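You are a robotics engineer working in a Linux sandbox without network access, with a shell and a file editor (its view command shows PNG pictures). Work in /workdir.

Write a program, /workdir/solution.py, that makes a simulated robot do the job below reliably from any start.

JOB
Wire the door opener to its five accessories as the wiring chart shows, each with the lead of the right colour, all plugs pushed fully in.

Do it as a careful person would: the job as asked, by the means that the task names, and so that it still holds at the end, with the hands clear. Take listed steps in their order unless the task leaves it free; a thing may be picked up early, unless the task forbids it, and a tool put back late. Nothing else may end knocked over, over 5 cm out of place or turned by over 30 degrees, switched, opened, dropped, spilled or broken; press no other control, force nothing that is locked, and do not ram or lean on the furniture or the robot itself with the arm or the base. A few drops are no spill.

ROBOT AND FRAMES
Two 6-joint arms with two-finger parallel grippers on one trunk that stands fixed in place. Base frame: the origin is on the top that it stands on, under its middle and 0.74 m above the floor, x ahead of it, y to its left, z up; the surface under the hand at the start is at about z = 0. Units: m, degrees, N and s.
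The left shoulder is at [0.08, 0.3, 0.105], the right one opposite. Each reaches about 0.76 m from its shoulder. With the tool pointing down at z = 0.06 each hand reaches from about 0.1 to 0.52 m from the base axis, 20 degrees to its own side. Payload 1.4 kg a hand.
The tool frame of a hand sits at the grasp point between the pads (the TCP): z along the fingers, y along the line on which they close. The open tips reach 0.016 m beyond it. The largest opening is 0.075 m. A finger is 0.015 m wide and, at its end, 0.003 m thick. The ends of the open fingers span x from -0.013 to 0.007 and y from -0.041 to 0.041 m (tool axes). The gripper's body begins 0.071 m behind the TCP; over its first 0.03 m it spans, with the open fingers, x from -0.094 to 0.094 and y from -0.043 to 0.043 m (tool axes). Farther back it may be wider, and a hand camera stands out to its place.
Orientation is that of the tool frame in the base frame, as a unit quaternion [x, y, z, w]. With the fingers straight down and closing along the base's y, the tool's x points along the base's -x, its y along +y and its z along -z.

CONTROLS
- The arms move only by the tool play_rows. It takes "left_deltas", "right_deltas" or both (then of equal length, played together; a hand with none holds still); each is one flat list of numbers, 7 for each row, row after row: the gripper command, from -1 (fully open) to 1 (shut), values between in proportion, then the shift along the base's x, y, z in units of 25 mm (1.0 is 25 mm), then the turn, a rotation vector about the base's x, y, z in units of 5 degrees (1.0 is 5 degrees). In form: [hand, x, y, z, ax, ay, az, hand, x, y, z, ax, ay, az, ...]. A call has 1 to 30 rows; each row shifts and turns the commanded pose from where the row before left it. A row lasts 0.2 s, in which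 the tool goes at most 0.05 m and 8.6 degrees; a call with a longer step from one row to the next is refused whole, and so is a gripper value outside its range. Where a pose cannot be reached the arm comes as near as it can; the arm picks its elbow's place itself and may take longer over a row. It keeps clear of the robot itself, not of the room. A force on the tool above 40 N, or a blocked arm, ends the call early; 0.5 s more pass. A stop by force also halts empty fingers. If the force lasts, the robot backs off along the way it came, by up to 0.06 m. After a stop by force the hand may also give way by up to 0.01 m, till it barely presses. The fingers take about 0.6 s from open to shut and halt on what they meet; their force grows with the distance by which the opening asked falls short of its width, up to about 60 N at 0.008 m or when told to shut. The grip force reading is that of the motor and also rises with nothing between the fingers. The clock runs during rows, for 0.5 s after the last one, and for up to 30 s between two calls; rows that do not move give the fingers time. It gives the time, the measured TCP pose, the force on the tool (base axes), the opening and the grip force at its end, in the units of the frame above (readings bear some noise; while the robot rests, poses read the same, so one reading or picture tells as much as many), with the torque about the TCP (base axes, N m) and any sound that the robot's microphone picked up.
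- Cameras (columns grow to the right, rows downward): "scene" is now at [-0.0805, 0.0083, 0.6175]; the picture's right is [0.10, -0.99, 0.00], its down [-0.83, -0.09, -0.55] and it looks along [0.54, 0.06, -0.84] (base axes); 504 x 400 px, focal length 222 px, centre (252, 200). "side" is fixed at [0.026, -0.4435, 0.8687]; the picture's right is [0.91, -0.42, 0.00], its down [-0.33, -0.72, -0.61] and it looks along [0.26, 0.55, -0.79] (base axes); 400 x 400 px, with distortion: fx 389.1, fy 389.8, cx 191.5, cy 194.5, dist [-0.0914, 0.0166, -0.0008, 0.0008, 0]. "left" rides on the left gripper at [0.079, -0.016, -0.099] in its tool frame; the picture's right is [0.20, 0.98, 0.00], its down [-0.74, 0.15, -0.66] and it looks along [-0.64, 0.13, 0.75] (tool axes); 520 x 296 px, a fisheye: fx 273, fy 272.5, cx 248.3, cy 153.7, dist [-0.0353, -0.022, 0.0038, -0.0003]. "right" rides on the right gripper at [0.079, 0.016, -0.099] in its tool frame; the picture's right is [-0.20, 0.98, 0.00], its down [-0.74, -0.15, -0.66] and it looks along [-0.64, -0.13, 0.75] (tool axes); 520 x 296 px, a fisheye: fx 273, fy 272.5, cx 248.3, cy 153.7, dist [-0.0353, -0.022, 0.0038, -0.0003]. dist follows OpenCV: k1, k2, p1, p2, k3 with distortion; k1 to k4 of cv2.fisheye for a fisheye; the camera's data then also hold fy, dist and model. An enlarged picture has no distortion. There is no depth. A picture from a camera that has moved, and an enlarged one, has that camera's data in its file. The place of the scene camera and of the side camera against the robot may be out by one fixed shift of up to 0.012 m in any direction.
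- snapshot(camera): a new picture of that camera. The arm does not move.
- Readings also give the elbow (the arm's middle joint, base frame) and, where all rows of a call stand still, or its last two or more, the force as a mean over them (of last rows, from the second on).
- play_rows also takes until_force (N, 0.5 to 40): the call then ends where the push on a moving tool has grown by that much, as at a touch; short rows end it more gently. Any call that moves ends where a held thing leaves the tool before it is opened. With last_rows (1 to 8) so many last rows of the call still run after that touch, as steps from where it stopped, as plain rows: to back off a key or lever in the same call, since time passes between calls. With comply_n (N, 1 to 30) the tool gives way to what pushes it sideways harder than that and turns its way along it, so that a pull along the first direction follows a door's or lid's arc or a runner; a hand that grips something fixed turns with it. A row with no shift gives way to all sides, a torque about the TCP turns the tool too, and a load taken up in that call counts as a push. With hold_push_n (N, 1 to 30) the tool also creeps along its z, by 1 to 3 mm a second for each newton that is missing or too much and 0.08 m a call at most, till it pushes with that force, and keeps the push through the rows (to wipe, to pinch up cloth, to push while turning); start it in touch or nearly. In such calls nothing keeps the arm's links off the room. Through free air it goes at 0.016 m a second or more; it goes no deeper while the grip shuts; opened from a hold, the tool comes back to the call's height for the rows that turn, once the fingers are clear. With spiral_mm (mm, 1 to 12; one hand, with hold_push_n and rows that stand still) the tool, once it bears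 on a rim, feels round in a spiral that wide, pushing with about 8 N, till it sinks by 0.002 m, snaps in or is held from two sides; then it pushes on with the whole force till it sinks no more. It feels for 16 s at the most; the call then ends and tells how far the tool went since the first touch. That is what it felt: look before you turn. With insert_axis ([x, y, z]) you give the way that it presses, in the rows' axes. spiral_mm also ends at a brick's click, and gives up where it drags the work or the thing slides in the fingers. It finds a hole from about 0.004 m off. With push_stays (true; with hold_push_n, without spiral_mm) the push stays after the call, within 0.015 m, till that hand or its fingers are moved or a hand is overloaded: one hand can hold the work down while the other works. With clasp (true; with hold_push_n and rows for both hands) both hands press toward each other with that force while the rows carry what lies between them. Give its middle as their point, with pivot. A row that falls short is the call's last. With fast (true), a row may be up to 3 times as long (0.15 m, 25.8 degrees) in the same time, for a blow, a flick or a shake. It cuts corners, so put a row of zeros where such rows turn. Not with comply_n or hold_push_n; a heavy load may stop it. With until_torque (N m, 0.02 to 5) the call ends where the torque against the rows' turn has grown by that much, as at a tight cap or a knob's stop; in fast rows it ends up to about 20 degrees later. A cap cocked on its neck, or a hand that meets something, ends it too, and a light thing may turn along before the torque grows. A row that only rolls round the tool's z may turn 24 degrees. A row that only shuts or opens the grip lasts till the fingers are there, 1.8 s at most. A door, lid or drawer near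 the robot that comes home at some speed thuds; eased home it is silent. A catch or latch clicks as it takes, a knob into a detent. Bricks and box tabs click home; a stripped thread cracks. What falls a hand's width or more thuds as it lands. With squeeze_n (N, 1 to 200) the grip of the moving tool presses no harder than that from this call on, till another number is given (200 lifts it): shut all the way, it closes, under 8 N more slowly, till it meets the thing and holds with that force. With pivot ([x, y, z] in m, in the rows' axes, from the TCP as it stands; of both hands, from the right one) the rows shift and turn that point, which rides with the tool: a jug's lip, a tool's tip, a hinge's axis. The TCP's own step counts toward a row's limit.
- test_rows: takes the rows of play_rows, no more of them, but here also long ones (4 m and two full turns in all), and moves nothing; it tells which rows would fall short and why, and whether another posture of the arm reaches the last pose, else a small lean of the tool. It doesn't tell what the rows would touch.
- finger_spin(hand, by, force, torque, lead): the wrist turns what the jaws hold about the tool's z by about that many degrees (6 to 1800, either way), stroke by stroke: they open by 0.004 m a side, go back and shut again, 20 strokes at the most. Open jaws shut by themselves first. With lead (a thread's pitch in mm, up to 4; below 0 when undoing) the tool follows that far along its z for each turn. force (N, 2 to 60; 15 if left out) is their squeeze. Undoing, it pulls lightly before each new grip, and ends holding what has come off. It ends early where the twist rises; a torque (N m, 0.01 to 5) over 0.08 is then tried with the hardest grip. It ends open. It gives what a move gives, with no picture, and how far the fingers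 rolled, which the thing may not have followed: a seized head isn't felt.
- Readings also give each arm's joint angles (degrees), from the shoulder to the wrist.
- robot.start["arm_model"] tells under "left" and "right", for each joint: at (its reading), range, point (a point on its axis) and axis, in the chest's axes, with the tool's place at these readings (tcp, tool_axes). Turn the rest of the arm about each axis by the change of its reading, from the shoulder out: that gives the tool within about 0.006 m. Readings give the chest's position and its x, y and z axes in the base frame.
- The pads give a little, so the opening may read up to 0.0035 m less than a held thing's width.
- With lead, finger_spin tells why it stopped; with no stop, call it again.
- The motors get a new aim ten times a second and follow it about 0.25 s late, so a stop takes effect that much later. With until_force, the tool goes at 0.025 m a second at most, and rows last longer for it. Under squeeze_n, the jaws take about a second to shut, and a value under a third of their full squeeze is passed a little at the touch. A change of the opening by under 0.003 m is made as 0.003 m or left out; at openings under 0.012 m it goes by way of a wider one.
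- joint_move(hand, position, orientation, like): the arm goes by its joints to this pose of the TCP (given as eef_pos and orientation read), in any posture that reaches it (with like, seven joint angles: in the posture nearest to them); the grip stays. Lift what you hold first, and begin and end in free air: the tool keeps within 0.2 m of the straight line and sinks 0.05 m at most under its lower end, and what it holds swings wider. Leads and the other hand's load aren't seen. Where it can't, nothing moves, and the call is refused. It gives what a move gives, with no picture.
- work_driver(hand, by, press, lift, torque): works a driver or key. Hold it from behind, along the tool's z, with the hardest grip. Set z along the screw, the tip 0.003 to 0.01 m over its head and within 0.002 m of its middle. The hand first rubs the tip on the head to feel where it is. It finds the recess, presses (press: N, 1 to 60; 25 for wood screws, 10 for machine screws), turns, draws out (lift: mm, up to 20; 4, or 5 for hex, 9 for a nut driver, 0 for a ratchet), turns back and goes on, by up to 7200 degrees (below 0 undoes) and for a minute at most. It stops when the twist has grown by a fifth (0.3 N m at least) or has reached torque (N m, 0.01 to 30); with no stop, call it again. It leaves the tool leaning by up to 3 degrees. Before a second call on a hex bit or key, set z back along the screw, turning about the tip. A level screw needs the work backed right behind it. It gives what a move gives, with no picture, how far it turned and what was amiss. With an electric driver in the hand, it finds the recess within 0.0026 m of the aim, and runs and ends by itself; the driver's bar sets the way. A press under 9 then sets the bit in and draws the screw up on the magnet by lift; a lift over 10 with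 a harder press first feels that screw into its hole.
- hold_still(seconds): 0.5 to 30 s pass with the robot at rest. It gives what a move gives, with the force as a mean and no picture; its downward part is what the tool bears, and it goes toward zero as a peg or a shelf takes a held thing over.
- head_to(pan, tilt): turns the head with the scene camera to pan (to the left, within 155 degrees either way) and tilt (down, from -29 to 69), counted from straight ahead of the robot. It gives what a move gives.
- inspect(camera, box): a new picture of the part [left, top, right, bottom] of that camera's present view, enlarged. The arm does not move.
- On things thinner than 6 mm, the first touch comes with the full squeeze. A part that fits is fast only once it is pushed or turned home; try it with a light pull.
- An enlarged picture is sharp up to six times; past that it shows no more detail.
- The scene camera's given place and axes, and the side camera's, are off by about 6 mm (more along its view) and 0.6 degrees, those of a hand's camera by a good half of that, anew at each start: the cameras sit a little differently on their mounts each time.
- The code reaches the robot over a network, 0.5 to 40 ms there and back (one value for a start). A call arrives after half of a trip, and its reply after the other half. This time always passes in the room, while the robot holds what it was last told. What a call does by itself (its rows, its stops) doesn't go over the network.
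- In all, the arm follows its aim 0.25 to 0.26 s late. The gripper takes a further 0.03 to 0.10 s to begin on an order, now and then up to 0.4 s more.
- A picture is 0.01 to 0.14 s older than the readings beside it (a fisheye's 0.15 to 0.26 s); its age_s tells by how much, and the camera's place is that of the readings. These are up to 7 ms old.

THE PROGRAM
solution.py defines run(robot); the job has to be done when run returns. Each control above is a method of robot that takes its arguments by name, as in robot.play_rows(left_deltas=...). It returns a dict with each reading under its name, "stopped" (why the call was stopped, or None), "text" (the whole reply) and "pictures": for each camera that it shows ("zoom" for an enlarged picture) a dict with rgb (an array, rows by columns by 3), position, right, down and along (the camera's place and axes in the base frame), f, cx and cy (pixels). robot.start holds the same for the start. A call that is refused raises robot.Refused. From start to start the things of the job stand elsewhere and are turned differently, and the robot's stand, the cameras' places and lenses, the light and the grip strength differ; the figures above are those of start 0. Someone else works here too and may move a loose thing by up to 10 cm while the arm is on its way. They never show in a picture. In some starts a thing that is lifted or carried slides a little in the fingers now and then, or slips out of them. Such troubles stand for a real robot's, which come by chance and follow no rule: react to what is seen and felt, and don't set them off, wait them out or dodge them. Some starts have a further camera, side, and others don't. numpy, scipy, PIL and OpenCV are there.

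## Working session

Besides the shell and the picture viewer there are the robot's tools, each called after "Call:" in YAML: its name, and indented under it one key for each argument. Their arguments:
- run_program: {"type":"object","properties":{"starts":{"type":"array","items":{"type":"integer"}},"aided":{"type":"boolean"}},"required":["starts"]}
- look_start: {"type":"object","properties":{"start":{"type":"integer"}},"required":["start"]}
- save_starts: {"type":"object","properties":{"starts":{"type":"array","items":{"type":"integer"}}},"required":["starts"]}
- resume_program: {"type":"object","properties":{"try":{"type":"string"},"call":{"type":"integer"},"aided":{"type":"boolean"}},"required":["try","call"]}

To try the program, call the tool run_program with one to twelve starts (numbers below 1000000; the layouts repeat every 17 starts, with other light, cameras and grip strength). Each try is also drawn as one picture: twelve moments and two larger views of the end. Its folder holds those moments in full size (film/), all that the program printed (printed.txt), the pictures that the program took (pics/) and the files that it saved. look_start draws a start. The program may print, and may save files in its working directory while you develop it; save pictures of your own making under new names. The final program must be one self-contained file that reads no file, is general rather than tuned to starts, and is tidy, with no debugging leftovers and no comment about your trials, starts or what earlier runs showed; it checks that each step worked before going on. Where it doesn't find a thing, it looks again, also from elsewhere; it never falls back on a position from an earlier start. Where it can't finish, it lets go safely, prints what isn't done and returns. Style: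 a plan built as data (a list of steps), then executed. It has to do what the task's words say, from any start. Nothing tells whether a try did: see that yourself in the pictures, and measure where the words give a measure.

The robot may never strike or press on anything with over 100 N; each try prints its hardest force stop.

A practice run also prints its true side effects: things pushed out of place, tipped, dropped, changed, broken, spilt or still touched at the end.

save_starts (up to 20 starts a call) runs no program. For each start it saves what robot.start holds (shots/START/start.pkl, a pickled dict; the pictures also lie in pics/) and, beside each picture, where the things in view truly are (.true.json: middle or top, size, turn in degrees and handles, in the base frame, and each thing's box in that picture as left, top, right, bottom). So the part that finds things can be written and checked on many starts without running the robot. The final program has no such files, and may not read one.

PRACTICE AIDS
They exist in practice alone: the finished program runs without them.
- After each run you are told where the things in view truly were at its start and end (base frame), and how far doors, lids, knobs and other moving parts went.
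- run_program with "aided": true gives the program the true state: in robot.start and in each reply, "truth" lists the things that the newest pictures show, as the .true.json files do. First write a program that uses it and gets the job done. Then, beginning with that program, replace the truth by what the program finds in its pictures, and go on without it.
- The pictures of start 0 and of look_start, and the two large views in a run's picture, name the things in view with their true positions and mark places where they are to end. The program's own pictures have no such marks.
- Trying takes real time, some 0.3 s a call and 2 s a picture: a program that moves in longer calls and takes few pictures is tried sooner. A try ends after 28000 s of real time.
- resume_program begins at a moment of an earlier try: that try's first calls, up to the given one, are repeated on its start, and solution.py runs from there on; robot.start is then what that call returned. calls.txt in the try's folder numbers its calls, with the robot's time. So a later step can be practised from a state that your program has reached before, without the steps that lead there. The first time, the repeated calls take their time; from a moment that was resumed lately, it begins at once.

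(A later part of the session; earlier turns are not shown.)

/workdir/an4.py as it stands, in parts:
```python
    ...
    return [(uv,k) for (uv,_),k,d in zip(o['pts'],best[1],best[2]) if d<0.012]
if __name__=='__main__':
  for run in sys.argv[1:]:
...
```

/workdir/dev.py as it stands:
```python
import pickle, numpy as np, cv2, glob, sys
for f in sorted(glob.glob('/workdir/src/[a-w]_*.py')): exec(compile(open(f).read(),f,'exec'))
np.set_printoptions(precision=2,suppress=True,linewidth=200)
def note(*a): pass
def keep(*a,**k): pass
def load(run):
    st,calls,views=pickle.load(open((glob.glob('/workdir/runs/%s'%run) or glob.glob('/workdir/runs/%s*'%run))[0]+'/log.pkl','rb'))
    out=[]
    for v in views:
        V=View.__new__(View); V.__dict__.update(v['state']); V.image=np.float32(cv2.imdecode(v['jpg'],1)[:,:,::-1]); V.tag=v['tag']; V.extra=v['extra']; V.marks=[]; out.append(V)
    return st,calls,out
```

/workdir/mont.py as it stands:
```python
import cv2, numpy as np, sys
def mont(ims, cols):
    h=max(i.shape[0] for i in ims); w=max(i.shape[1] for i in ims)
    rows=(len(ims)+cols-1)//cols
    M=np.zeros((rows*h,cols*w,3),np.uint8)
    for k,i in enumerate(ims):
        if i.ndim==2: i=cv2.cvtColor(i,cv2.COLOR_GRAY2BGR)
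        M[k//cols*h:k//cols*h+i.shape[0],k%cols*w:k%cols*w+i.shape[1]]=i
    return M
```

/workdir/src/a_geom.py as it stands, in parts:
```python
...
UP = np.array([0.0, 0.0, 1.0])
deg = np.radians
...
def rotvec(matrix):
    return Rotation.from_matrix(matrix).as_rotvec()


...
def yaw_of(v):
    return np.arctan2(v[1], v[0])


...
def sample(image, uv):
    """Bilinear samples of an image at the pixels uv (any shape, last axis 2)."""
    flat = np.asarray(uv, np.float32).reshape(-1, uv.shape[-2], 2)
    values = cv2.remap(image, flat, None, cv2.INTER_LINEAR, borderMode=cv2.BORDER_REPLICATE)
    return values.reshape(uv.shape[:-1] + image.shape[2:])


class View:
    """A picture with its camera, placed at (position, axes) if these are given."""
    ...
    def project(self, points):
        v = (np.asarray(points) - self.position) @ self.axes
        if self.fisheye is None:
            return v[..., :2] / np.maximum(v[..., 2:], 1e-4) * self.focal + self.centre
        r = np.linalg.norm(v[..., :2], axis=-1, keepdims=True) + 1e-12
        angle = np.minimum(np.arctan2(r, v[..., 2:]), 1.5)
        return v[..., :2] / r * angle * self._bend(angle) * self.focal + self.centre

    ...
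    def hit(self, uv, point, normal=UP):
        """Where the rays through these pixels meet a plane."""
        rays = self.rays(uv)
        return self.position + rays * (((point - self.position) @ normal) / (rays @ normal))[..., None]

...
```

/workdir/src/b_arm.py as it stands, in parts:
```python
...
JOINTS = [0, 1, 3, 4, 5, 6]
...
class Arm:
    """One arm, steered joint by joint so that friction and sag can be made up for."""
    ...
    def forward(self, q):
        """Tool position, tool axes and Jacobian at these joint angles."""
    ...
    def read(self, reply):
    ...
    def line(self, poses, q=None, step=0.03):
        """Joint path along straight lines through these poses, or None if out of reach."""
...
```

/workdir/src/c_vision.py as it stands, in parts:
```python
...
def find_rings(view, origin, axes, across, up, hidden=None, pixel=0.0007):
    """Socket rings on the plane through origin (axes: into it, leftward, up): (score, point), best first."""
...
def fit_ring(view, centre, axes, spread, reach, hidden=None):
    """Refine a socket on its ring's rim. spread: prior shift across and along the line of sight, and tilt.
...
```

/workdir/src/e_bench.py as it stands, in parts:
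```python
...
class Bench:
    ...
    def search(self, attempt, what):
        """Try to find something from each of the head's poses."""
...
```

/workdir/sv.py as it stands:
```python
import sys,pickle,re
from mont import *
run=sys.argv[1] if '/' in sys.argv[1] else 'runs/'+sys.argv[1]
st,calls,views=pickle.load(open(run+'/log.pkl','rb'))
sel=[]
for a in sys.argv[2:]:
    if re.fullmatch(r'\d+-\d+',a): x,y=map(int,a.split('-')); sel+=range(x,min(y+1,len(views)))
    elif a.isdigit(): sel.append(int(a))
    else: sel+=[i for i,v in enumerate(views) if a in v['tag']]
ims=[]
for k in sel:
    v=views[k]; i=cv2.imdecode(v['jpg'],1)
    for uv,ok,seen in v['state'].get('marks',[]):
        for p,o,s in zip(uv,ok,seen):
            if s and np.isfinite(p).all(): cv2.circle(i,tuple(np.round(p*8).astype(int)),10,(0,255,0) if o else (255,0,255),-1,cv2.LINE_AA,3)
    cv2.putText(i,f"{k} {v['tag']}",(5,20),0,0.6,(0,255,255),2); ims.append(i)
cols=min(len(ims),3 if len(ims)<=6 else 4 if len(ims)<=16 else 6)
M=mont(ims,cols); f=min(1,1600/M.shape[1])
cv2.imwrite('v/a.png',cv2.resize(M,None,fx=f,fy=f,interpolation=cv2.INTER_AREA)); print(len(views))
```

View /workdir/runs/017_start0/film.png

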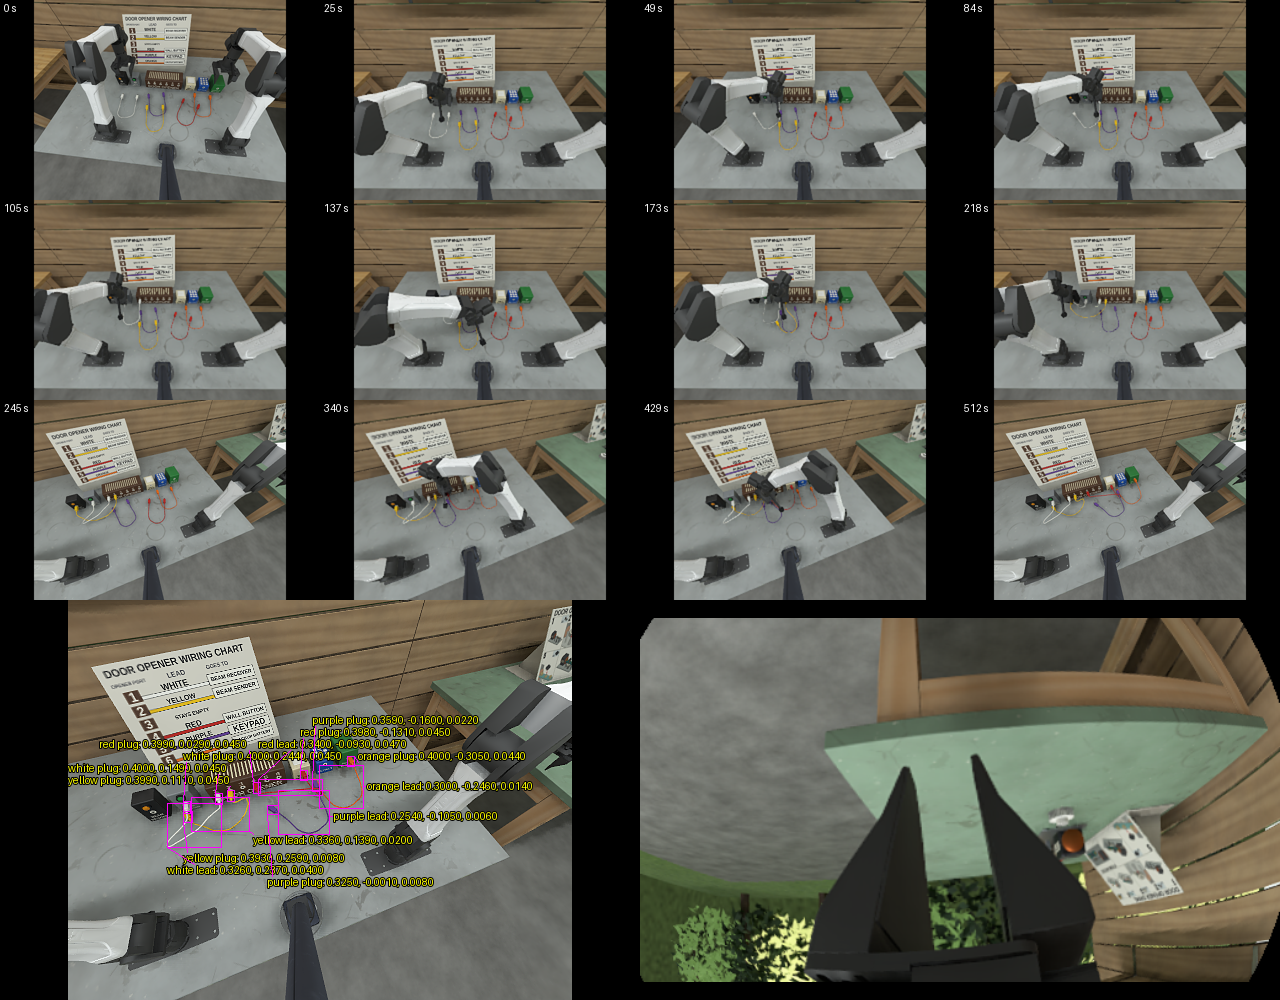

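```bash
cd /workdir && awk '/== plug the red lead into port 4/{p=1} p' runs/017_start0/notes.txt | cut -c1-170 | sed 's/the commanded pose is now the measured one//; s/400,110,44[^ ]*//' | grep -v "slid?" | head -150
```

```text
== plug the red lead into port 4 None
  [view 89] scene
  [view 90] scene
loose red 0.81 [335.8 -85.5   7.5] 0.00 0.69 [ 424.8 -152.1    7.5] -180.00
  [view 91] sight port 4
sight port 4 [-0.3 -0.5 -0.7] [-0.0 -0.1 -2.2] 1.00 [ -3.1   2.1 -23.7] [ -0.3 -17.4  -2.8] 0.74
  [view 92] find red
find 0.92 [10.5  2.8 -2.7] [342.5 -64.9   8.4] [2.4 0.5 2.6] 0.86
  [view 93] track red
track [-0.9 -1.6 -0.5] [ 2.0 -0.4  2.3] 0.94
   shift left [ 9.3  5.6 -1.0]
  [view 94] track red
track [ 1.9 -1.3 -1.1] [ 1.9 -1.1  2.2] 0.80
   shift left [ 9.9  4.2 -2.2]
  [view 95] track red
track [ 0.9 -0.2 -0.7] [ 1.8 -1.5  2.2] 0.73
   shift left [ 9.5  3.8 -2.8]
  [view 96] track red
track [ 1.0 -0.3 -0.8] [ 1.8 -1.9  2.1] 0.72
grip 14.10 [ 8.4 -0.0 12.4] [ 0.0 -2.6  0.0]
   held [ 8.4 -0.0 12.4] [ 0.0 -2.6 -0.0] 0.00
  [view 97] aim port 4
   ring 1 [-0.7  2.3 -0.2] 0.57 tip [-23.5   2.9 -11.2] 382,33,39/3/1 399,-131,45/3/-1
   shift left [-2.0  2.5  4.2]
   held [ 8.3 -1.2 12.2] [-0.1 -2.6 -0.2] 0.02
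  [view 98] aim port 4
   ring 0 [ 0.6 -2.3  1.9] 0.28 tip [-11.5  -1.4  -5.8] 392,29,45/1/1 399,-131,45/3/-1
   shift left [5.2 1.4 5.7]
   held [ 7.9  0.0 12.1] [-0.0 -2.5  0.0] 0.03
  [view 99] aim port 4
   ring 0 [ 0.1 -0.2  0.3] 0.28 tip [-11.0  -0.0  -5.8] 392,30,45/1/1 399,-131,45/3/-1
   shift left [ 8.4 -0.0  7.1]
   shift left [7.9 0.1 6.5]
   shift left [12.5  0.3  6.5]
   touch [-7.5 -0.7 -6.5] 394,30,46/0/-2 399,-131,45/3/-1
   tug [-0.0  0.0  0.0  0.1  0.0  0.1]
   push 20 [-18.9  -0.9  -1.2] 397,30,46/0/-2 399,-131,45/3/-1
   SOUND ['heard: snap']
STOP right stopped in row 5 (right hand): the arm was blocked;  [391.5  33.8  59.1] [-0.6  1.3  0.1] False
   push 24 [-22.4   1.9   0.7] 401,30,45/0/-1 399,-131,45/2/-1
   shift left [-1.5  2.2 -0.2]
== plug the purple lead into port 5 350.30
  [view 100] scene
loose purple 0.84 [365.6  33.1   7.5] 12.00 0.65 [334.3 128.2   7.5] 12.00
  [view 101] sight port 5
sight port 5 [-0.9 -0.5 -0.9] [-0.0 -0.2 -1.3] 1.00
  [view 102] find purple
find 0.75 [ 8.5  1.5 -2.0] [339.5 138.3   8.9] [-1.5  2.9 12.1] 0.73
  [view 103] track purple
track [ 1.2  1.7 -2.5] [-0.3 -1.0 11.9] 0.47
  [view 104] find purple
find 0.62 [ 2.9  2.3 -3.5] [342.4 140.6   5.4] [-0.3 -2.1 11.8] 0.50
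   shift left [ 0.3  1.5 -6.4]
  [view 105] track purple
track [ 1.4 -1.9 -1.0] [ 0.4 -3.1 12.0] 0.53
  [view 106] find purple
find 0.61 [-4.5 -4.0  0.4] [337.9 136.7   5.8] [-2.2  3.6 13.9] 0.48
   shift left [-1.9 -0.3 -4.0]
  [view 107] track purple
track [ 2.2 -0.8 -1.5] [-3.1  5.9 13.0] 0.48
  [view 108] find purple
find 0.64 [ 2.0 -1.2 -0.7] [339.9 135.5   5.1] [-4.4  2.0 11.3] 0.48
   shift left [-1.0 -0.1 -4.0]
  [view 109] track purple
track [-1.7 -0.4  1.3] [-1.2 -0.4 14.0] 0.50
  [view 110] find purple
find 0.62 [-1.1 -1.0  1.3] [338.8 134.4   6.5] [-1.9 -1.1 10.1] 0.50
grip 15.20 [-3.7  0.0 17.2] [ 0.0 -4.5  0.0]
   held [-3.8  0.7 17.0] [-0.0 -4.5 -0.2] 0.21
  [view 111] aim port 5
   ring 0 [-1.4 -2.8 -1.0] 0.38 tip [-35.8  56.2 -17.1] 350,46,35/-5/-7
   shift left [  0.3 -55.2  11.7]
   held [-3.8  0.7 17.0] [ 0.1 -4.4 -0.2] 0.22
  [view 112] aim port 5
   ring 0 [0.0 0.0 0.0] 0.00 tip [-35.7  50.2 -21.7] 352,45,31/-7/-8
   shift left [  0.1 -46.9  14.5]
   held [-3.8  0.7 17.0] [ 0.0 -4.5 -0.2] 0.21
  [view 113] aim port 5
   ring 0 [0.0 0.0 0.0] 0.00 tip [-35.3  48.9 -21.5] 353,44,32/-8/-9
   shift left [ -1.7 -60.1  14.4]
   held [-3.8  0.7 17.0] [ 0.1 -4.5 -0.2] 0.25
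  [view 114] aim port 5
   ring 0 [0.0 0.0 0.0] 0.00 tip [-33.8  48.1 -21.4] 355,44,33/-10/-10
TROUBLE lost sight of the socket of port 5
   tug [-0.1 -0.0  0.0  0.8  0.0 -1.7]
   shift left [-0.6  3.7 -4.3]
== plug the purple lead into port 5 400.00
  [view 115] scene
  [view 116] scene
  [view 117] scene
  [view 118] scene
  [view 119] scene
  [view 120] scene
  [view 121] scene
  [view 122] scene
  [view 123] scene
loose purple 0.81 [360.9  28.7   7.5] 36.00 0.57 [347.1  63.8   7.5] 0.00
  [view 124] find purple
find 0.70 [10.3 -0.3 -3.5] [351.9  71.2   9.2] [-0.7  0.9 -0.3] 0.62
  [view 125] track purple
track [-0.7  2.3 -0.3] [0.3 0.5 1.1] 0.67
   shift left [3.3 0.1 0.2]
  [view 126] track purple
track [-0.6  1.2  0.0] [-0.5  0.7  3.8] 0.45
  [view 127] find purple
find 0.61 [-10.5  -2.0  -5.9] [340.7  71.4   3.0] [-0.3 -0.7 23.9] 0.22
TROUBLE the purple plug is not where it was seen
== plug the purple lead into KEYPAD 417.10
  [view 128] scene
  [view 129] scene
  [view 130] scene
  [view 131] scene
  [view 132] scene
  [view 133] scene
  [view 134] scene
  [view 135] scene
  [view 136] scene
loose purple 0.81 [360.9  28.7   7.5] 36.00 0.56 [347.0  64.2   7.5] 0.00
  [view 137] sight KEYPAD
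sight KEYPAD [ 1.3 -0.5 -0.0] [-0.0  0.5 -1.6] 1.00
  [view 138] find purple
find 0.91 [5.6 4.7 0.3] [362.5  50.8  10.7] [ 3.5 -0.5 31.4] 0.89
  [view 139] track purple
track [ 0.6 -0.9 -0.4] [ 2.3  0.3 30.8] 0.94
   shift left [-4.6 10.9 -3.5]
  [view 140] track purple
track [0.5 0.2 0.1] [ 2.5  0.9 30.7] 0.17
  [view 141] find purple
find 0.86 [ 1.3 -4.0  0.6] [364.3  45.9  11.0] [ 1.8  1.2 29.6] 0.84
   shift left [-1.3  5.2 -1.5]
  [view 142] track purple
track [-0.5  2.4 -1.0] [ 1.3  0.4 28.6] 0.82
   shift left [-0.6  6.3 -0.7]
  [view 143] track purple
track [ 3.4  1.5 -1.5] [ 2.5 -1.6 29.4] 0.72
grip 14.30 [-8.8  0.0 20.6] [ 0.0 -2.0  0.0]
   held [-8.8 -1.0 20.3] [ 0.1 -1.9 -0.4] 0.55
  [view 144] aim KEYPAD
   ring 0 [0.0 0.0 0.0] 0.00 tip [-21.4  40.4  -4.7] 365,-173,45/6/-2
   shift left [ -8.6 -27.1 -11.6]
   held [-8.9 -0.9 20.3] [ 0.2 -1.9 -0.5] 0.59
  [view 145] aim KEYPAD
   ring 0 [0.0 0.0 0.0] 0.00 tip [-26.3  32.4   1.7] 359,-179,50/5/0
   shift left [ -4.2 -18.1  -9.6]
   held [-8.9 -1.0 20.3] [ 0.2 -1.8 -0.4] 0.57
  [view 146] aim KEYPAD
   ring 0 [0.0 0.0 0.0] 0.00 tip [-30.3  30.2   2.6] 356,-180,50/5/1
   shift left [ -3.3 -27.4  -8.4]
   held [-8.9 -0.9 20.3] [ 0.2 -1.8 -0.4] 0.57
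  [view 147] aim KEYPAD
```

```bash
cd /workdir && python3 sv.py 017_start0 92 93 96 97 100 102 103 110 111 114 139 144
```

```text
176
```

View /workdir/v/a.png

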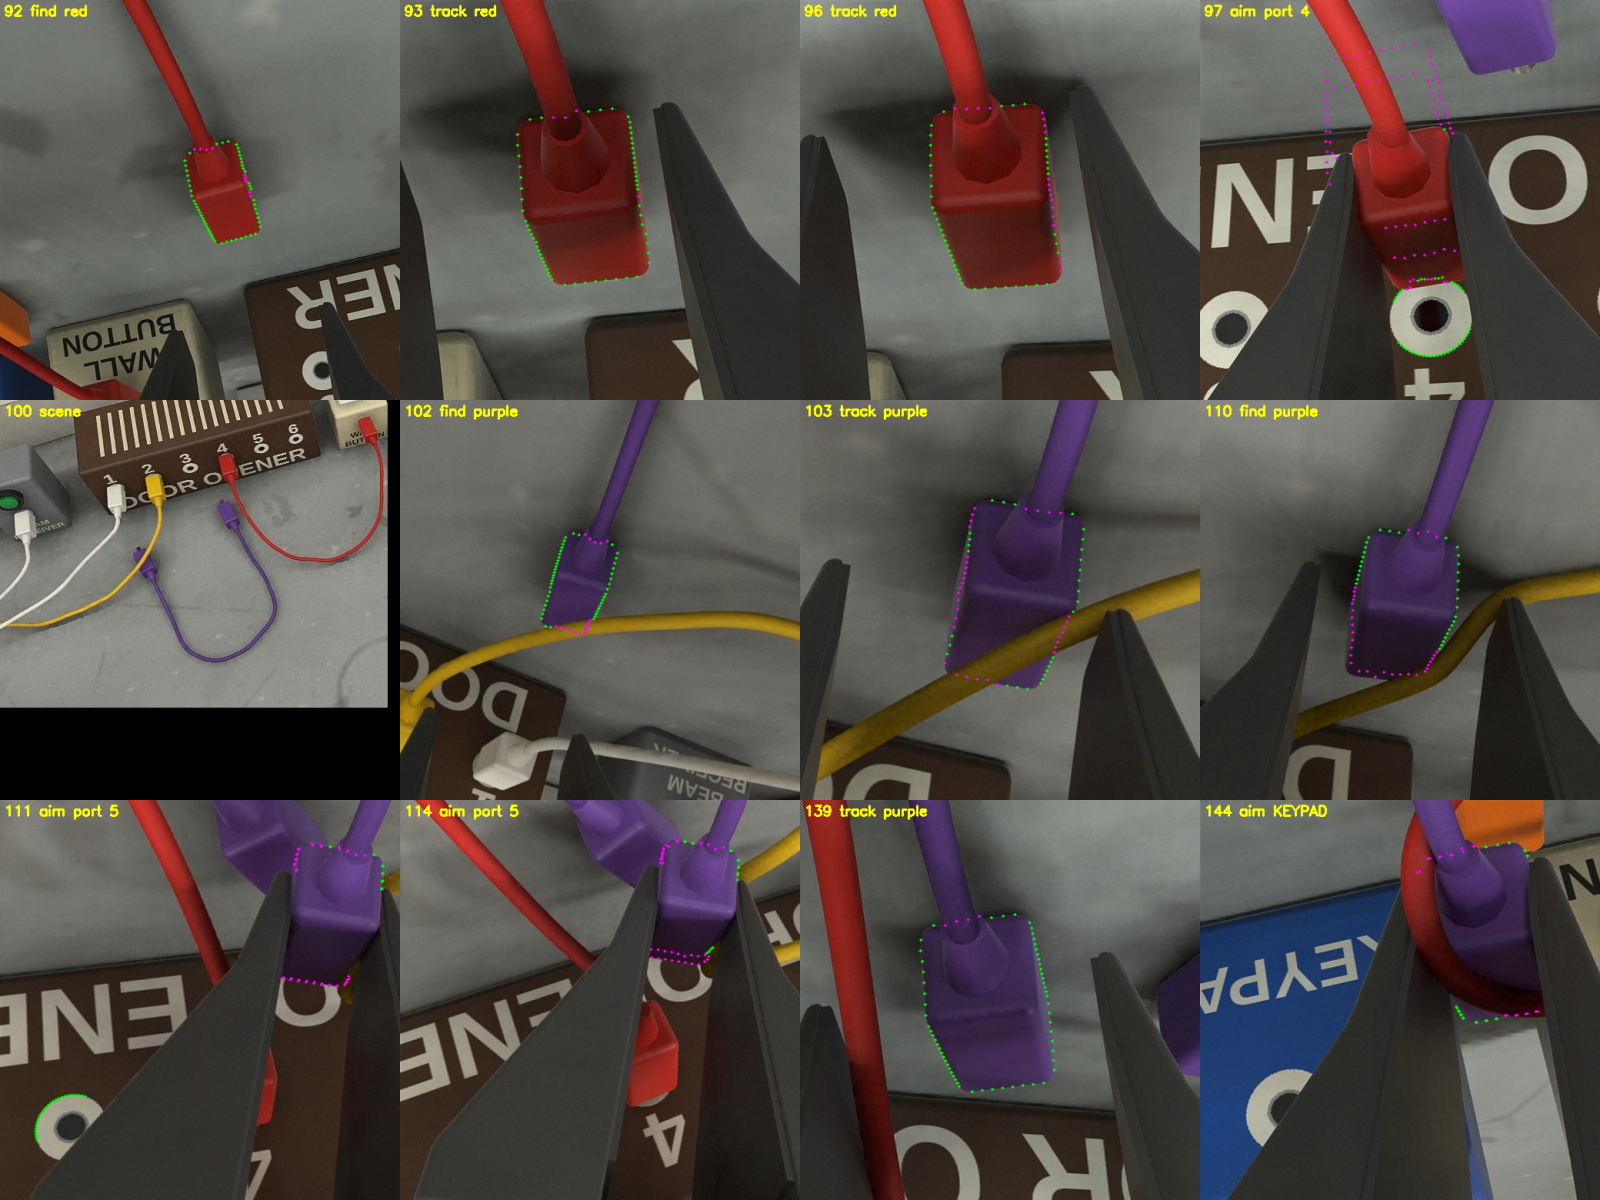

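```bash
cd /workdir && ls shots | tr '\n' ' '; ls shots/0 shots/0/pics; python3 -c "
import json;d=json.load(open('shots/0/pics/'+sorted(__import__('os').listdir('shots/0/pics'))[-1])) ; print(str(d)[:1500])"
```

```text
0 1 10 11 12 13 14 15 16 2 3 4 5 6 7 8 9 shots/0:
pics
start.pkl

shots/0/pics:
000_left.json
000_left.png
000_left.true.json
000_right.json
000_right.png
000_right.true.json
000_scene.json
000_scene.png
000_scene.true.json
000_side.json
000_side.png
000_side.true.json
{'time_s': 0.0, 'things': [{'name': 'yellow lead', 'centre': [0.161, 0.079, 0.003], 'corners': [[0.128, 0.036, 0.002], [0.239, 0.037, 0.008], [0.228, 0.137, 0.008], [0.113, 0.105, 0.002]], 'top_z': 0.008, 'box': [132, 207, 189, 253]}, {'name': 'yellow plug', 'centre': [0.261, 0.04, 0.008], 'size': [0.015, 0.015, 0.048], 'yaw': -83.0, 'tilt': 90, 'foot_top_z': [0.0, 0.015], 'box': [188, 225, 204, 236]}, {'name': 'yellow plug', 'centre': [0.25, 0.139, 0.008], 'size': [0.015, 0.015, 0.048], 'yaw': -83.0, 'tilt': 90, 'foot_top_z': [0.0, 0.015], 'box': [169, 199, 184, 210]}, {'name': 'white lead', 'centre': [0.222, 0.265, 0.003], 'corners': [[0.188, 0.222, 0.002], [0.297, 0.217, 0.008], [0.295, 0.317, 0.008], [0.178, 0.301, 0.002]], 'top_z': 0.008, 'box': [130, 155, 180, 193]}, {'name': 'white plug', 'centre': [0.319, 0.217, 0.008], 'size': [0.015, 0.015, 0.048], 'yaw': -89.0, 'tilt': 90, 'foot_top_z': [0.0, 0.015], 'box': [180, 171, 195, 181]}, {'name': 'white plug', 'centre': [0.316, 0.317, 0.008], 'size': [0.015, 0.015, 0.048], 'yaw': -89.0, 'tilt': 90, 'foot_top_z': [0.0, 0.015], 'box': [166, 149, 180, 158]}, {'name': 'red lead', 'centre': [0.215, -0.102, 0.003], 'corners': [[0.267, -0.173, 0.008], [0.301, -0.079, 0.008], [0.193, -0.054, 0.002], [0.162, -0.116, 0.002]], 'top_z': 0.008, 'box':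 [180, 261, 232, 306]}, {'name': 'red plug', 'centre': [0.321, -0.087, 0.008], 'size': [0.015, 0.015, 0.048], 'yaw': -110.0, 'tilt': 90, 'foot_top_z': [0.0, 0.015], 'box': [231, 257, 250, 
```

```bash
cd /workdir && cat > maps.py <<'EOF'
import json,numpy as np,cv2,glob,pickle
from mont import *
COL=dict(red=(0,0,230),orange=(0,140,255),yellow=(0,220,240),purple=(200,40,140),white=(255,255,255))
S=520
def px(x,y): return (int((0.5-y)*S),int((0.46-x)*S))
def draw(things,title,port1=None):
    im=np.full((int(0.42*S),S,3),110,np.uint8)
    for y in (0.3,-0.3): cv2.circle(im,px(0.08,y),int(0.04*S),(60,60,60),-1)
    for x in (0.2,0.3): cv2.line(im,px(x,0.5),px(x,-0.5),(95,95,95),1)
    if port1 is not None:
        cv2.line(im,px(port1[0],0.5),px(port1[0],-0.5),(0,0,0),1)
        for c,o in (('yellow',189),('white',95),('white',0),('yellow',-40),('red',-120),('purple',-160),('orange',-200),('red',-280),('purple',-365),('orange',-457)):
            cv2.circle(im,px(port1[0]+0.01,port1[1]+o/1000),4,COL[c],-1)
    for c in COL:
        P=[t for t in things if t['name']==c+' plug']; 
        if len(P)==2:
            p=[np.array(t['centre'][:2]) for t in P]; d=[np.array([np.cos(np.radians(t['yaw']+90)),np.sin(np.radians(t['yaw']+90))]) for t in P]
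            t=np.linspace(0,1,30)[:,None]; a,b=p[0]-d[0]*0.024,p[1]-d[1]*0.024
            B=(1-t)**3*a+3*t*(1-t)**2*(a-d[0]*0.165)+3*t*t*(1-t)*(b-d[1]*0.165)+t**3*b
            cv2.polylines(im,[np.int32([px(*q) for q in B])],False,COL[c],1,cv2.LINE_AA)
        for t in P:
            p=np.array(t['centre'][:2]); d=np.array([np.cos(np.radians(t['yaw']+90)),np.sin(np.radians(t['yaw']+90))])
            cv2.line(im,px(*(p-d*0.012)),px(*(p+d*0.012)),COL[c],7)
    cv2.putText(im,title,(3,16),0,0.55,(0,255,0),2)
    return im
if __name__=='__main__':
    import re
    ims=[]
    for s in range(17):
        T={}
        for f in glob.glob(f'shots/{s}/pics/*.true.json'):
            for t in json.load(open(f))['things']: T[(t['name'],tuple(t['centre']))]=t
        p1=None
        for r in glob.glob(f'runs/01[45]_start{s}'):
            m=re.search(r'port 1\D+?([\d.]+)[ ,]+(-?[\d.]+)',open(r+'/notes.txt').read()+open(r+'/printed.txt').read())
            if m: p1=np.array([float(m[1]),float(m[2])])/1000
        ch=[t for t in T.values() if 'chart' in t['name']]
        print(s,p1,ch[0]['centre'] if ch else None,sum('plug' in k[0] for k in T))
        ims.append(draw(list(T.values()),str(s),p1))
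    cv2.imwrite('v/a.png',mont(ims,3))
EOF
python3 maps.py; head -c 600 runs/015_start3/notes.txt
```

```text
0 None [0.66, 0.119, 0.168] 10
1 None [0.676, 0.023, 0.168] 10
2 None [0.663, 0.018, 0.168] 10
3 None [0.649, 0.009, 0.168] 10
4 None [0.636, 0.037, 0.168] 10
5 None [0.654, -0.029, 0.168] 10
6 None [0.651, 0.017, 0.168] 10
7 None [0.665, -0.021, 0.168] 10
8 None [0.641, -0.111, 0.168] 10
9 None [0.674, 0.033, 0.168] 10
10 None [0.654, 0.09, 0.168] 10
11 None [0.645, -0.006, 0.168] 10
12 None [0.672, -0.056, 0.168] 10
13 None [0.659, 0.078, 0.168] 10
14 None [0.649, 0.028, 0.168] 10
15 None [0.659, 0.158, 0.168] 10
16 None [0.66, 0.11, 0.168] 10
left [259.1 416.9 189.6] 40.00
  [view 0] tips left
right [ 260.3 -417.9  189.8] 40.00
  [view 1] tips right
  [view 2] whole
  [view 3] tile
  [view 4] tile
  [view 5] tile
  [view 6] tile
  [view 7] chart
```

View /workdir/v/a.png

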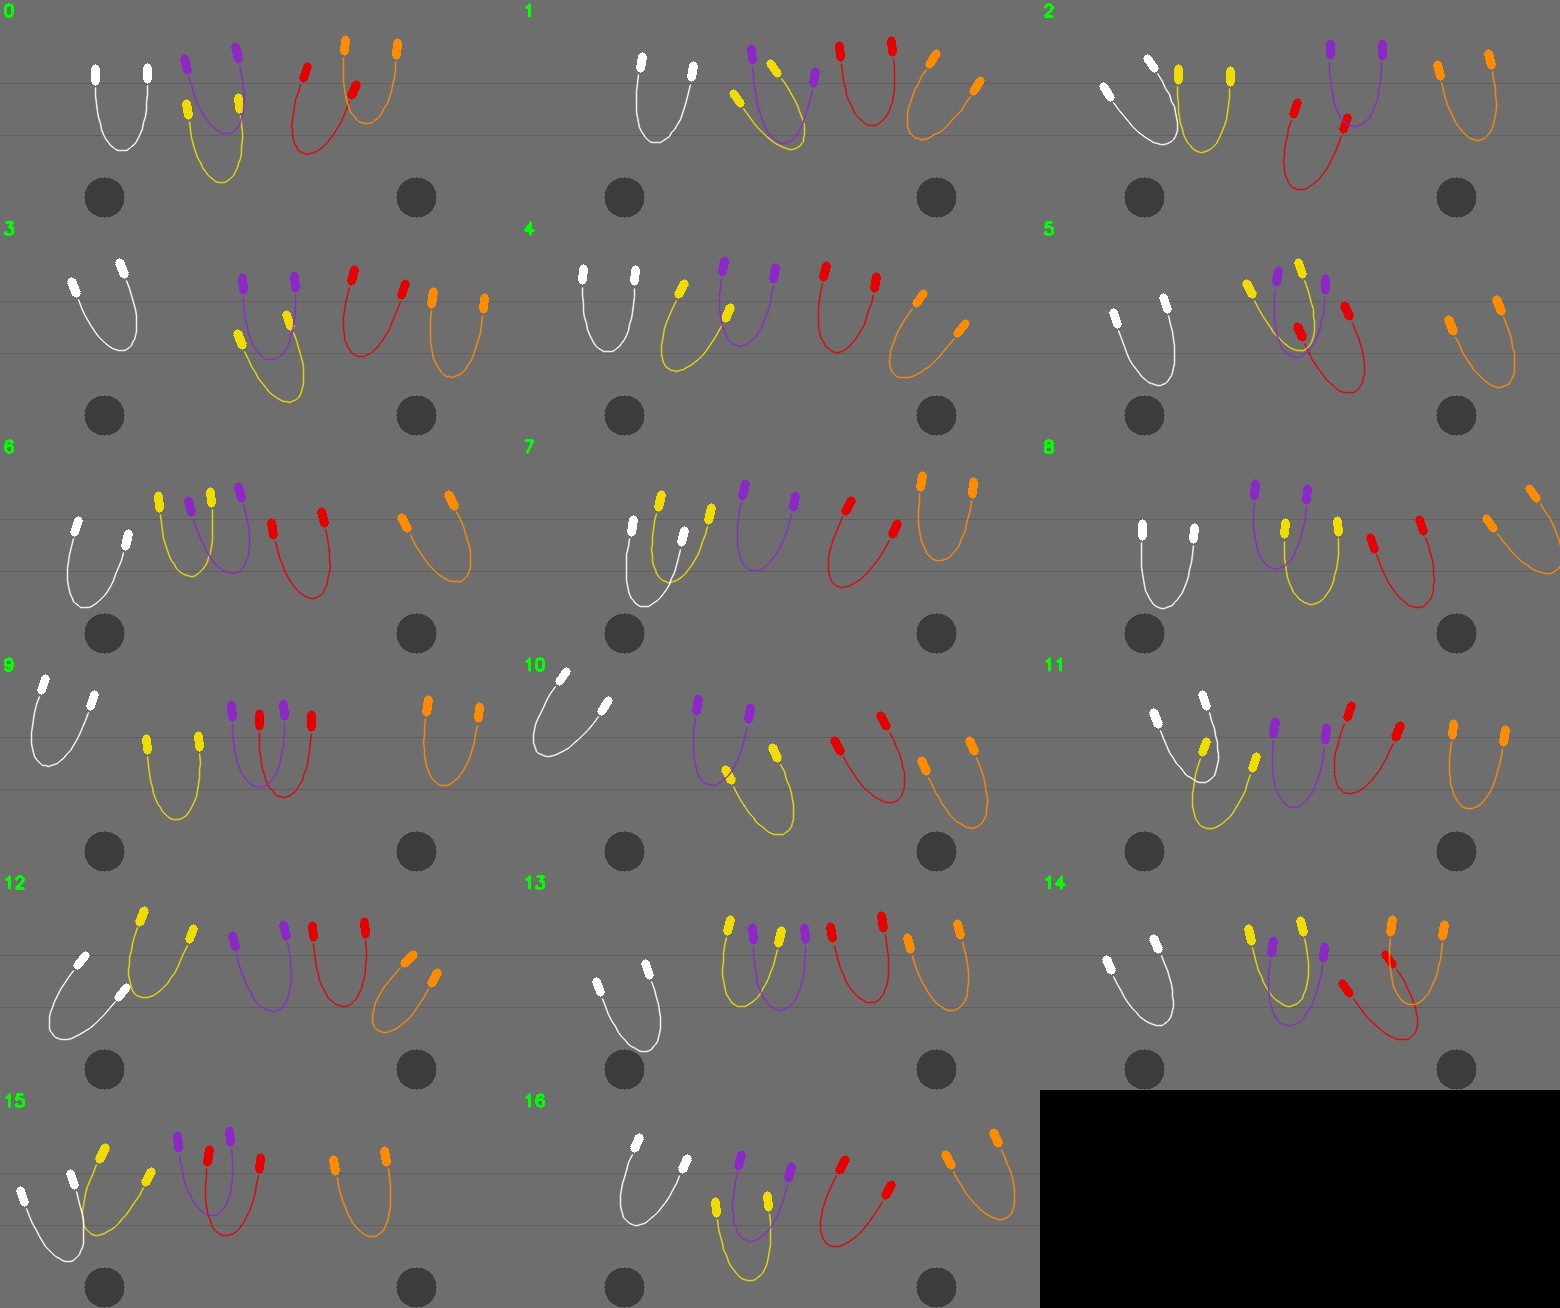

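```bash
cd /workdir && cat > t4.py <<'EOF'
from dev import *
from mont import *
def top(views,z,px=0.0012):
    Y,X=np.meshgrid(np.arange(0.46,-0.46,-px),np.arange(0.46,0.06,-px))
    P=np.dstack([X,Y,np.full_like(X,z)]); out=np.zeros(P.shape,np.float32); best=np.full(X.shape,9.)
    for v in views:
        uv=v.project(P); d=np.abs(uv/v.size-0.5).max(-1); m=(d<0.5)&(d<best)
        out[m]=sample(v.image,uv)[m]; best[m]=d[m]
    return np.uint8(np.clip(out[:,:,::-1],0,255)).copy()
if __name__=='__main__':
    ims=[]
    for s in (1,2,3,5,14,10):
        st,calls,V=load('01[45]_start%d'%s)
        im=top([v for v in V if v.tag=='tile'],0.004); cv2.putText(im,str(s),(3,16),0,0.55,(0,255,0),2); ims.append(im)
    st,calls,V=load('017_start0')
    for sel in (range(115,124),range(len(V)-4,len(V))):
        im=top([V[i] for i in sel],0.03)
        for x in (0.35,0.3,0.25,0.2): cv2.line(im,(0,int((0.46-x)/0.0012)),(800,int((0.46-x)/0.0012)),(0,160,0),1)
        ims.append(im)
    cv2.imwrite('v/a.png',mont(ims,2))
EOF
python3 t4.py
```

```text
(no output)
```

View /workdir/v/a.png

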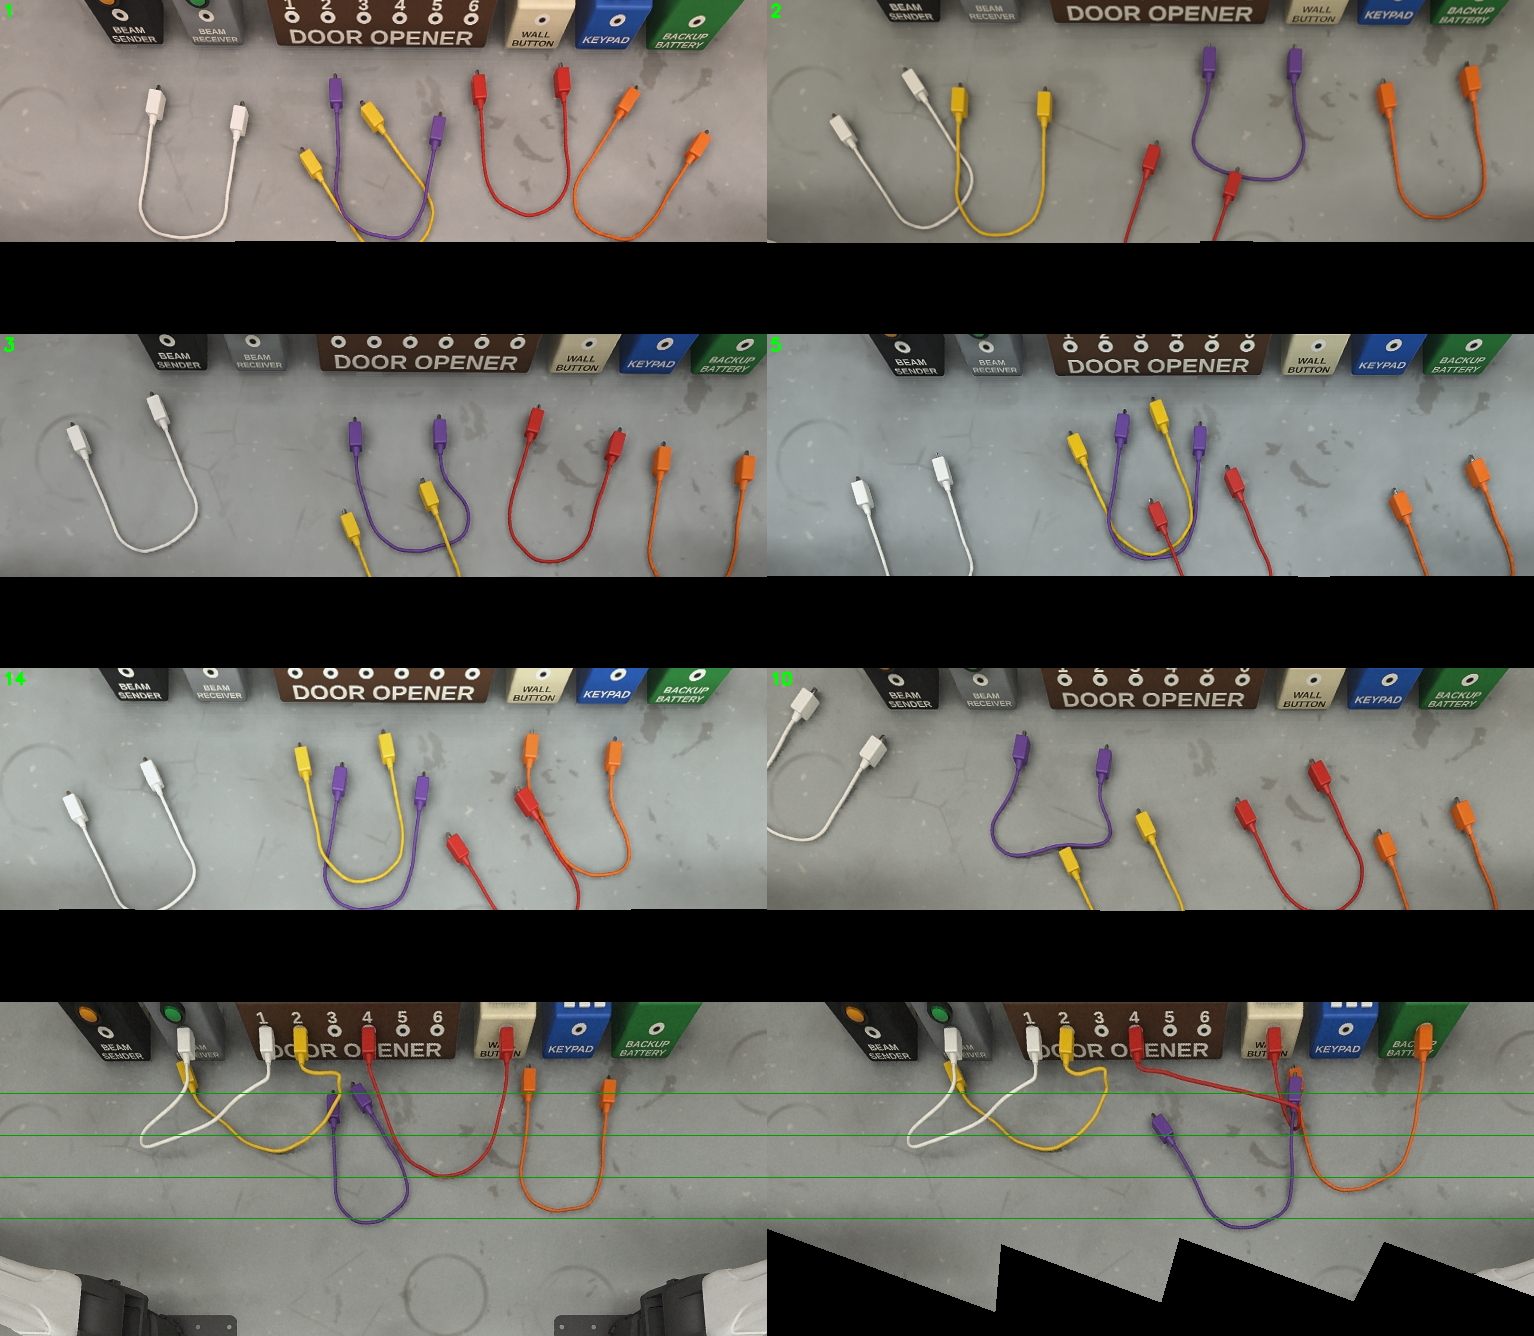

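```bash
cd /workdir && ls -l --time-style=full-iso runs/015_*/notes.txt runs/015_*/film.png | awk '{print $7,$9}' | sort | cut -c1-8,19-; cat > t5.py <<'EOF'
from dev import *
st,calls,V=load('017_start0')
class R: start=st
for side,t0,t1,col in (('right',268,300,'red'),):
    arm=Arm(R,side); aim=None
    for n,k,r in calls:
        if n=='play_rows' and side+'_deltas' in k and t0<r['time']<t1:
            arm.read(r)
            T=[t for t in r.get('truth',[]) if t['name']==col+' plug' and t['centre'][2]>0.03]
            fwd=arm.axes@np.array([-0.866,0,0.5])
            print(r['time'],np.degrees(arm.q).round(1),(arm.position*1000).round(1),'yaw %.1f pitch %.1f'%(np.degrees(yaw_of(fwd)),np.degrees(np.arcsin(fwd[2]))),np.array(r[side+'_ft_force']).round(0),[(np.array(t['centre'])*1000,t['yaw']+90,t['tilt']-90) for t in T], 'S' if r['stopped'] else '')
EOF
python3 t5.py
```

```text
00:00:00 runs/015_start0/film.png
00:00:00 runs/015_start1/film.png
00:00:00 runs/015_start12/film.png
00:00:00 runs/015_start14/film.png
00:00:00 runs/015_start2/film.png
00:00:00 runs/015_start3/film.png
00:00:00 runs/015_start4/film.png
00:00:00 runs/015_start5/film.png
00:00:00 runs/015_start6/film.png
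00:00:00 runs/015_start7/film.png
00:00:00 runs/015_start8/film.png
00:00:00 runs/015_start9/film.png
01:14:08 runs/015_start14/notes.txt
01:14:09 runs/015_start7/notes.txt
01:14:09 runs/015_start3/notes.txt
01:14:09 runs/015_start6/notes.txt
01:14:19 runs/015_start0/notes.txt
01:14:21 runs/015_start9/notes.txt
01:14:21 runs/015_start2/notes.txt
01:14:21 runs/015_start1/notes.txt
01:14:30 runs/015_start12/notes.txt
01:14:33 runs/015_start4/notes.txt
01:14:33 runs/015_start8/notes.txt
01:14:33 runs/015_start5/notes.txt
268.9 [ 31.9   9.7 109.4  39.6 104.1  31.3] [ 375.4 -125.5   60.3] yaw -2.2 pitch -4.7 [4. 3. 1.] [(array([ 385., -129.,   44.]), 0.0, -2)] 
270.1 [ 31.3  10.5 108.3  39.6 104.1  31.2] [ 381.5 -125.8   61.2] yaw -2.6 pitch -4.5 [-7. -3. -2.] [(array([ 391., -130.,   46.]), -1.0, -2)] 
271.6 [ 31.7  10.6 108.3  39.3 105.   32.3] [ 383.2 -124.5   61.7] yaw -3.6 pitch -3.7 [-7. -3. -4.] [(array([ 392., -129.,   46.]), -1.0, -1)] 
273.1 [ 31.6  10.8 108.1  38.5 106.1  33.1] [ 388.2 -125.2   62.2] yaw -4.8 pitch -2.6 [-14.  -4.  -4.] [(array([ 395., -129.,   45.]), -2.0, -1)] 
274.6 [ 32.2  10.9 108.2  39.  106.2  33.9] [ 384.3 -122.7   60.6] yaw -5.0 pitch -3.1 [-2. -3. -3.] [(array([ 395., -129.,   45.]), -3.0, 0)] 
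275.5 [ 32.5  10.9 108.3  39.  106.7  34.7] [ 383.9 -121.9   60.5] yaw -5.6 pitch -2.8 [ 1. -4. -2.] [(array([ 395., -128.,   45.]), -4.0, 0)] 
276.6 [ 32.8  11.1 108.1  39.3 107.4  35.5] [ 383.4 -121.6   60.2] yaw -6.2 pitch -2.7 [-0. -5. -5.] [(array([ 395., -128.,   45.]), -4.0, 0)] 
278.8 [ 32.6  11.2 107.9  38.5 108.8  36.2] [ 389.9 -123.8   61.9] yaw -7.6 pitch -1.1 [-20.  -5.  -5.] [(array([ 396., -128.,   45.]), -5.0, 1)] 
280.3 [ 32.5  11.3 107.9  38.3 109.3  36.6] [ 391.5 -124.3   61.8] yaw -8.2 pitch -0.7 [-25.  -4.  -3.] [(array([ 396., -128.,   45.]), -5.0, 1)] 
281.8 [ 32.5  11.5 108.   38.2 109.4  37. ] [ 391.4 -124.3   60.4] yaw -8.6 pitch -0.8 [-26.  -2.   8.] [(array([ 397., -128.,   45.]), -6.0, 1)] 
283.3 [ 32.5  11.6 108.   38.2 109.4  37.1] [ 391.6 -124.5   59.8] yaw -8.7 pitch -0.9 [-30.  -4.  13.] [(array([ 397., -128.,   45.]), -6.0, 1)] 
284.9 [ 32.8  11.5 108.   38.8 109.   37.2] [ 388.2 -123.1   59.9] yaw -8.4 pitch -1.4 [-3.  0.  1.] [(array([ 397., -128.,   45.]), -6.0, 1)] S
287.0 [ 32.7  11.6 108.   38.5 109.3  37.1] [ 389.9 -123.5   59.7] yaw -8.5 pitch -1.1 [-4.  1.  2.] [(array([ 398., -128.,   44.]), -6.0, 2)] S
289.1 [ 32.7  11.6 108.   38.5 109.2  37. ] [ 389.6 -123.5   59.7] yaw -8.3 pitch -1.2 [-1.  1. -1.] [(array([ 398., -128.,   44.]), -6.0, 2)] S
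291.0 [ 32.6  11.6 108.   38.4 109.1  36.7] [ 390.  -123.7   59.4] yaw -8.1 pitch -1.2 [-1.  1. -1.] [(array([ 399., -128.,   44.]), -6.0, 2)] S
292.5 [ 32.7  11.6 108.   38.6 109.   36.7] [ 388.8 -123.6   59.1] yaw -8.0 pitch -1.4 [-2.  2.  1.] [(array([ 399., -128.,   44.]), -6.0, 2)] 
293.4 [ 32.7  11.6 108.   38.6 109.   36.7] [ 388.8 -123.6   59.1] yaw -8.0 pitch -1.4 [-1.  1.  1.] [(array([ 399., -128.,   44.]), -6.0, 2)] 
294.9 [ 32.7  11.6 108.   38.6 109.   36.7] [ 388.8 -123.6   59.1] yaw -8.0 pitch -1.4 [-2.  1.  2.] [(array([ 399., -128.,   44.]), -6.0, 2)] 
295.9 [ 32.7  11.6 108.   38.6 109.   36.7] [ 388.8 -123.6   59.1] yaw -8.0 pitch -1.4 [-0.  0.  2.] [(array([ 399., -128.,   44.]), -6.0, 2)] 
297.0 [ 32.7  11.6 108.1  38.7 108.9  36.7] [ 388.5 -123.8   59. ] yaw -8.0 pitch -1.5 [-1.  2.  2.] [(array([ 399., -128.,   44.]), -6.0, 2)] 
298.3 [ 32.5  11.6 108.1  39.  109.   36.7] [ 387.9 -125.9   58.5] yaw -8.2 pitch -1.8 [0. 0. 1.] [(array([ 399., -129.,   44.]), -3.0, 2)] 
```

```bash
cd /workdir && cat > t6.py <<'EOF'
from dev import *
from mont import *
st,calls,V=load('017_start0')
class R: start=st
for side in ('left','right'):
    arm=Arm(R,side); E=[]
    for n,k,r in calls:
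        if side+'_joint angles' in r:
            q=deg(np.array(r[side+'_joint angles'])[JOINTS]); p,a,_=arm.forward(q)
            E.append(np.r_[(r[side+'_eef_pos']-p)*1000,np.degrees(rotvec(Rotation.from_quat(r[side+'_orientation']).as_matrix()@a.T))])
    print(side,np.mean(E,0),np.std(E,0))
ims=[]
t=np.linspace(0,2*np.pi,40)
def circ(v,im,c,r,col):
    P=c+np.c_[0*t,np.cos(t),np.sin(t)]*r
    cv2.polylines(im,[np.int32(v.project(P)*8)],True,col,1,cv2.LINE_AA,3)
for i,v in enumerate(V):
    if v.tag.startswith('sight BEAM'):
        print(i,v.tag)
        r=find_rings(v,np.array([0.417,0.244 if 'REC' in v.tag else 0.338,0.047]),np.eye(3),(-0.03,0.03),(-0.03,0.03))
        c,a,m=fit_ring(v,r[0][1],np.eye(3),(0.005,0.02,0.08),0.002)
        im=np.uint8(np.clip(v.image[:,:,::-1]*1.8,0,255)).copy()
        for L,col in ((0,(0,255,0)),(0.008,(0,255,255)),(0.016,(0,0,255))): circ(v,im,c+a@[-L,0,0.028],0.013,col)
        ims.append(im)
v=V[3]
for y in (0.231,0.325):
    r=find_rings(v,np.array([0.417,y,0.045]),np.eye(3),(-0.03,0.03),(-0.03,0.03)); c=v.hit(v.project(r[0][1]),UP*0.045)
    uv=v.project(c+[0,0,0.02]); w=View.__new__(View); w.__dict__.update(v.__dict__); k=5; o=np.int32(uv-52)
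    w.image=cv2.resize(v.image[o[1]:o[1]+104,o[0]:o[0]+104],None,fx=k,fy=k,interpolation=cv2.INTER_CUBIC); w.focal=v.focal*k; w.centre=(v.centre-o+0.5)*k-0.5
    im=np.uint8(np.clip(w.image[:,:,::-1]*1.8,0,255)).copy()
    for L,col in ((0,(0,255,0)),(0.008,(0,255,255)),(0.016,(0,0,255))): circ(w,im,c+[-L,0,0.028],0.013,col)
    ims.append(im)
cv2.imwrite('v/a.png',cv2.resize(mont(ims,4),None,fx=0.77,fy=0.77,interpolation=cv2.INTER_AREA))
EOF
python3 t6.py
```

```text
left [-0.09 -0.08 -0.24  0.    0.02  0.01] [0.21 0.21 0.27 0.05 0.05 0.06]
right [-0.04 -0.12 -0.26  0.02  0.01  0.02] [0.25 0.2  0.26 0.05 0.05 0.06]
16 sight BEAM RECEIVER
46 sight BEAM SENDER
```

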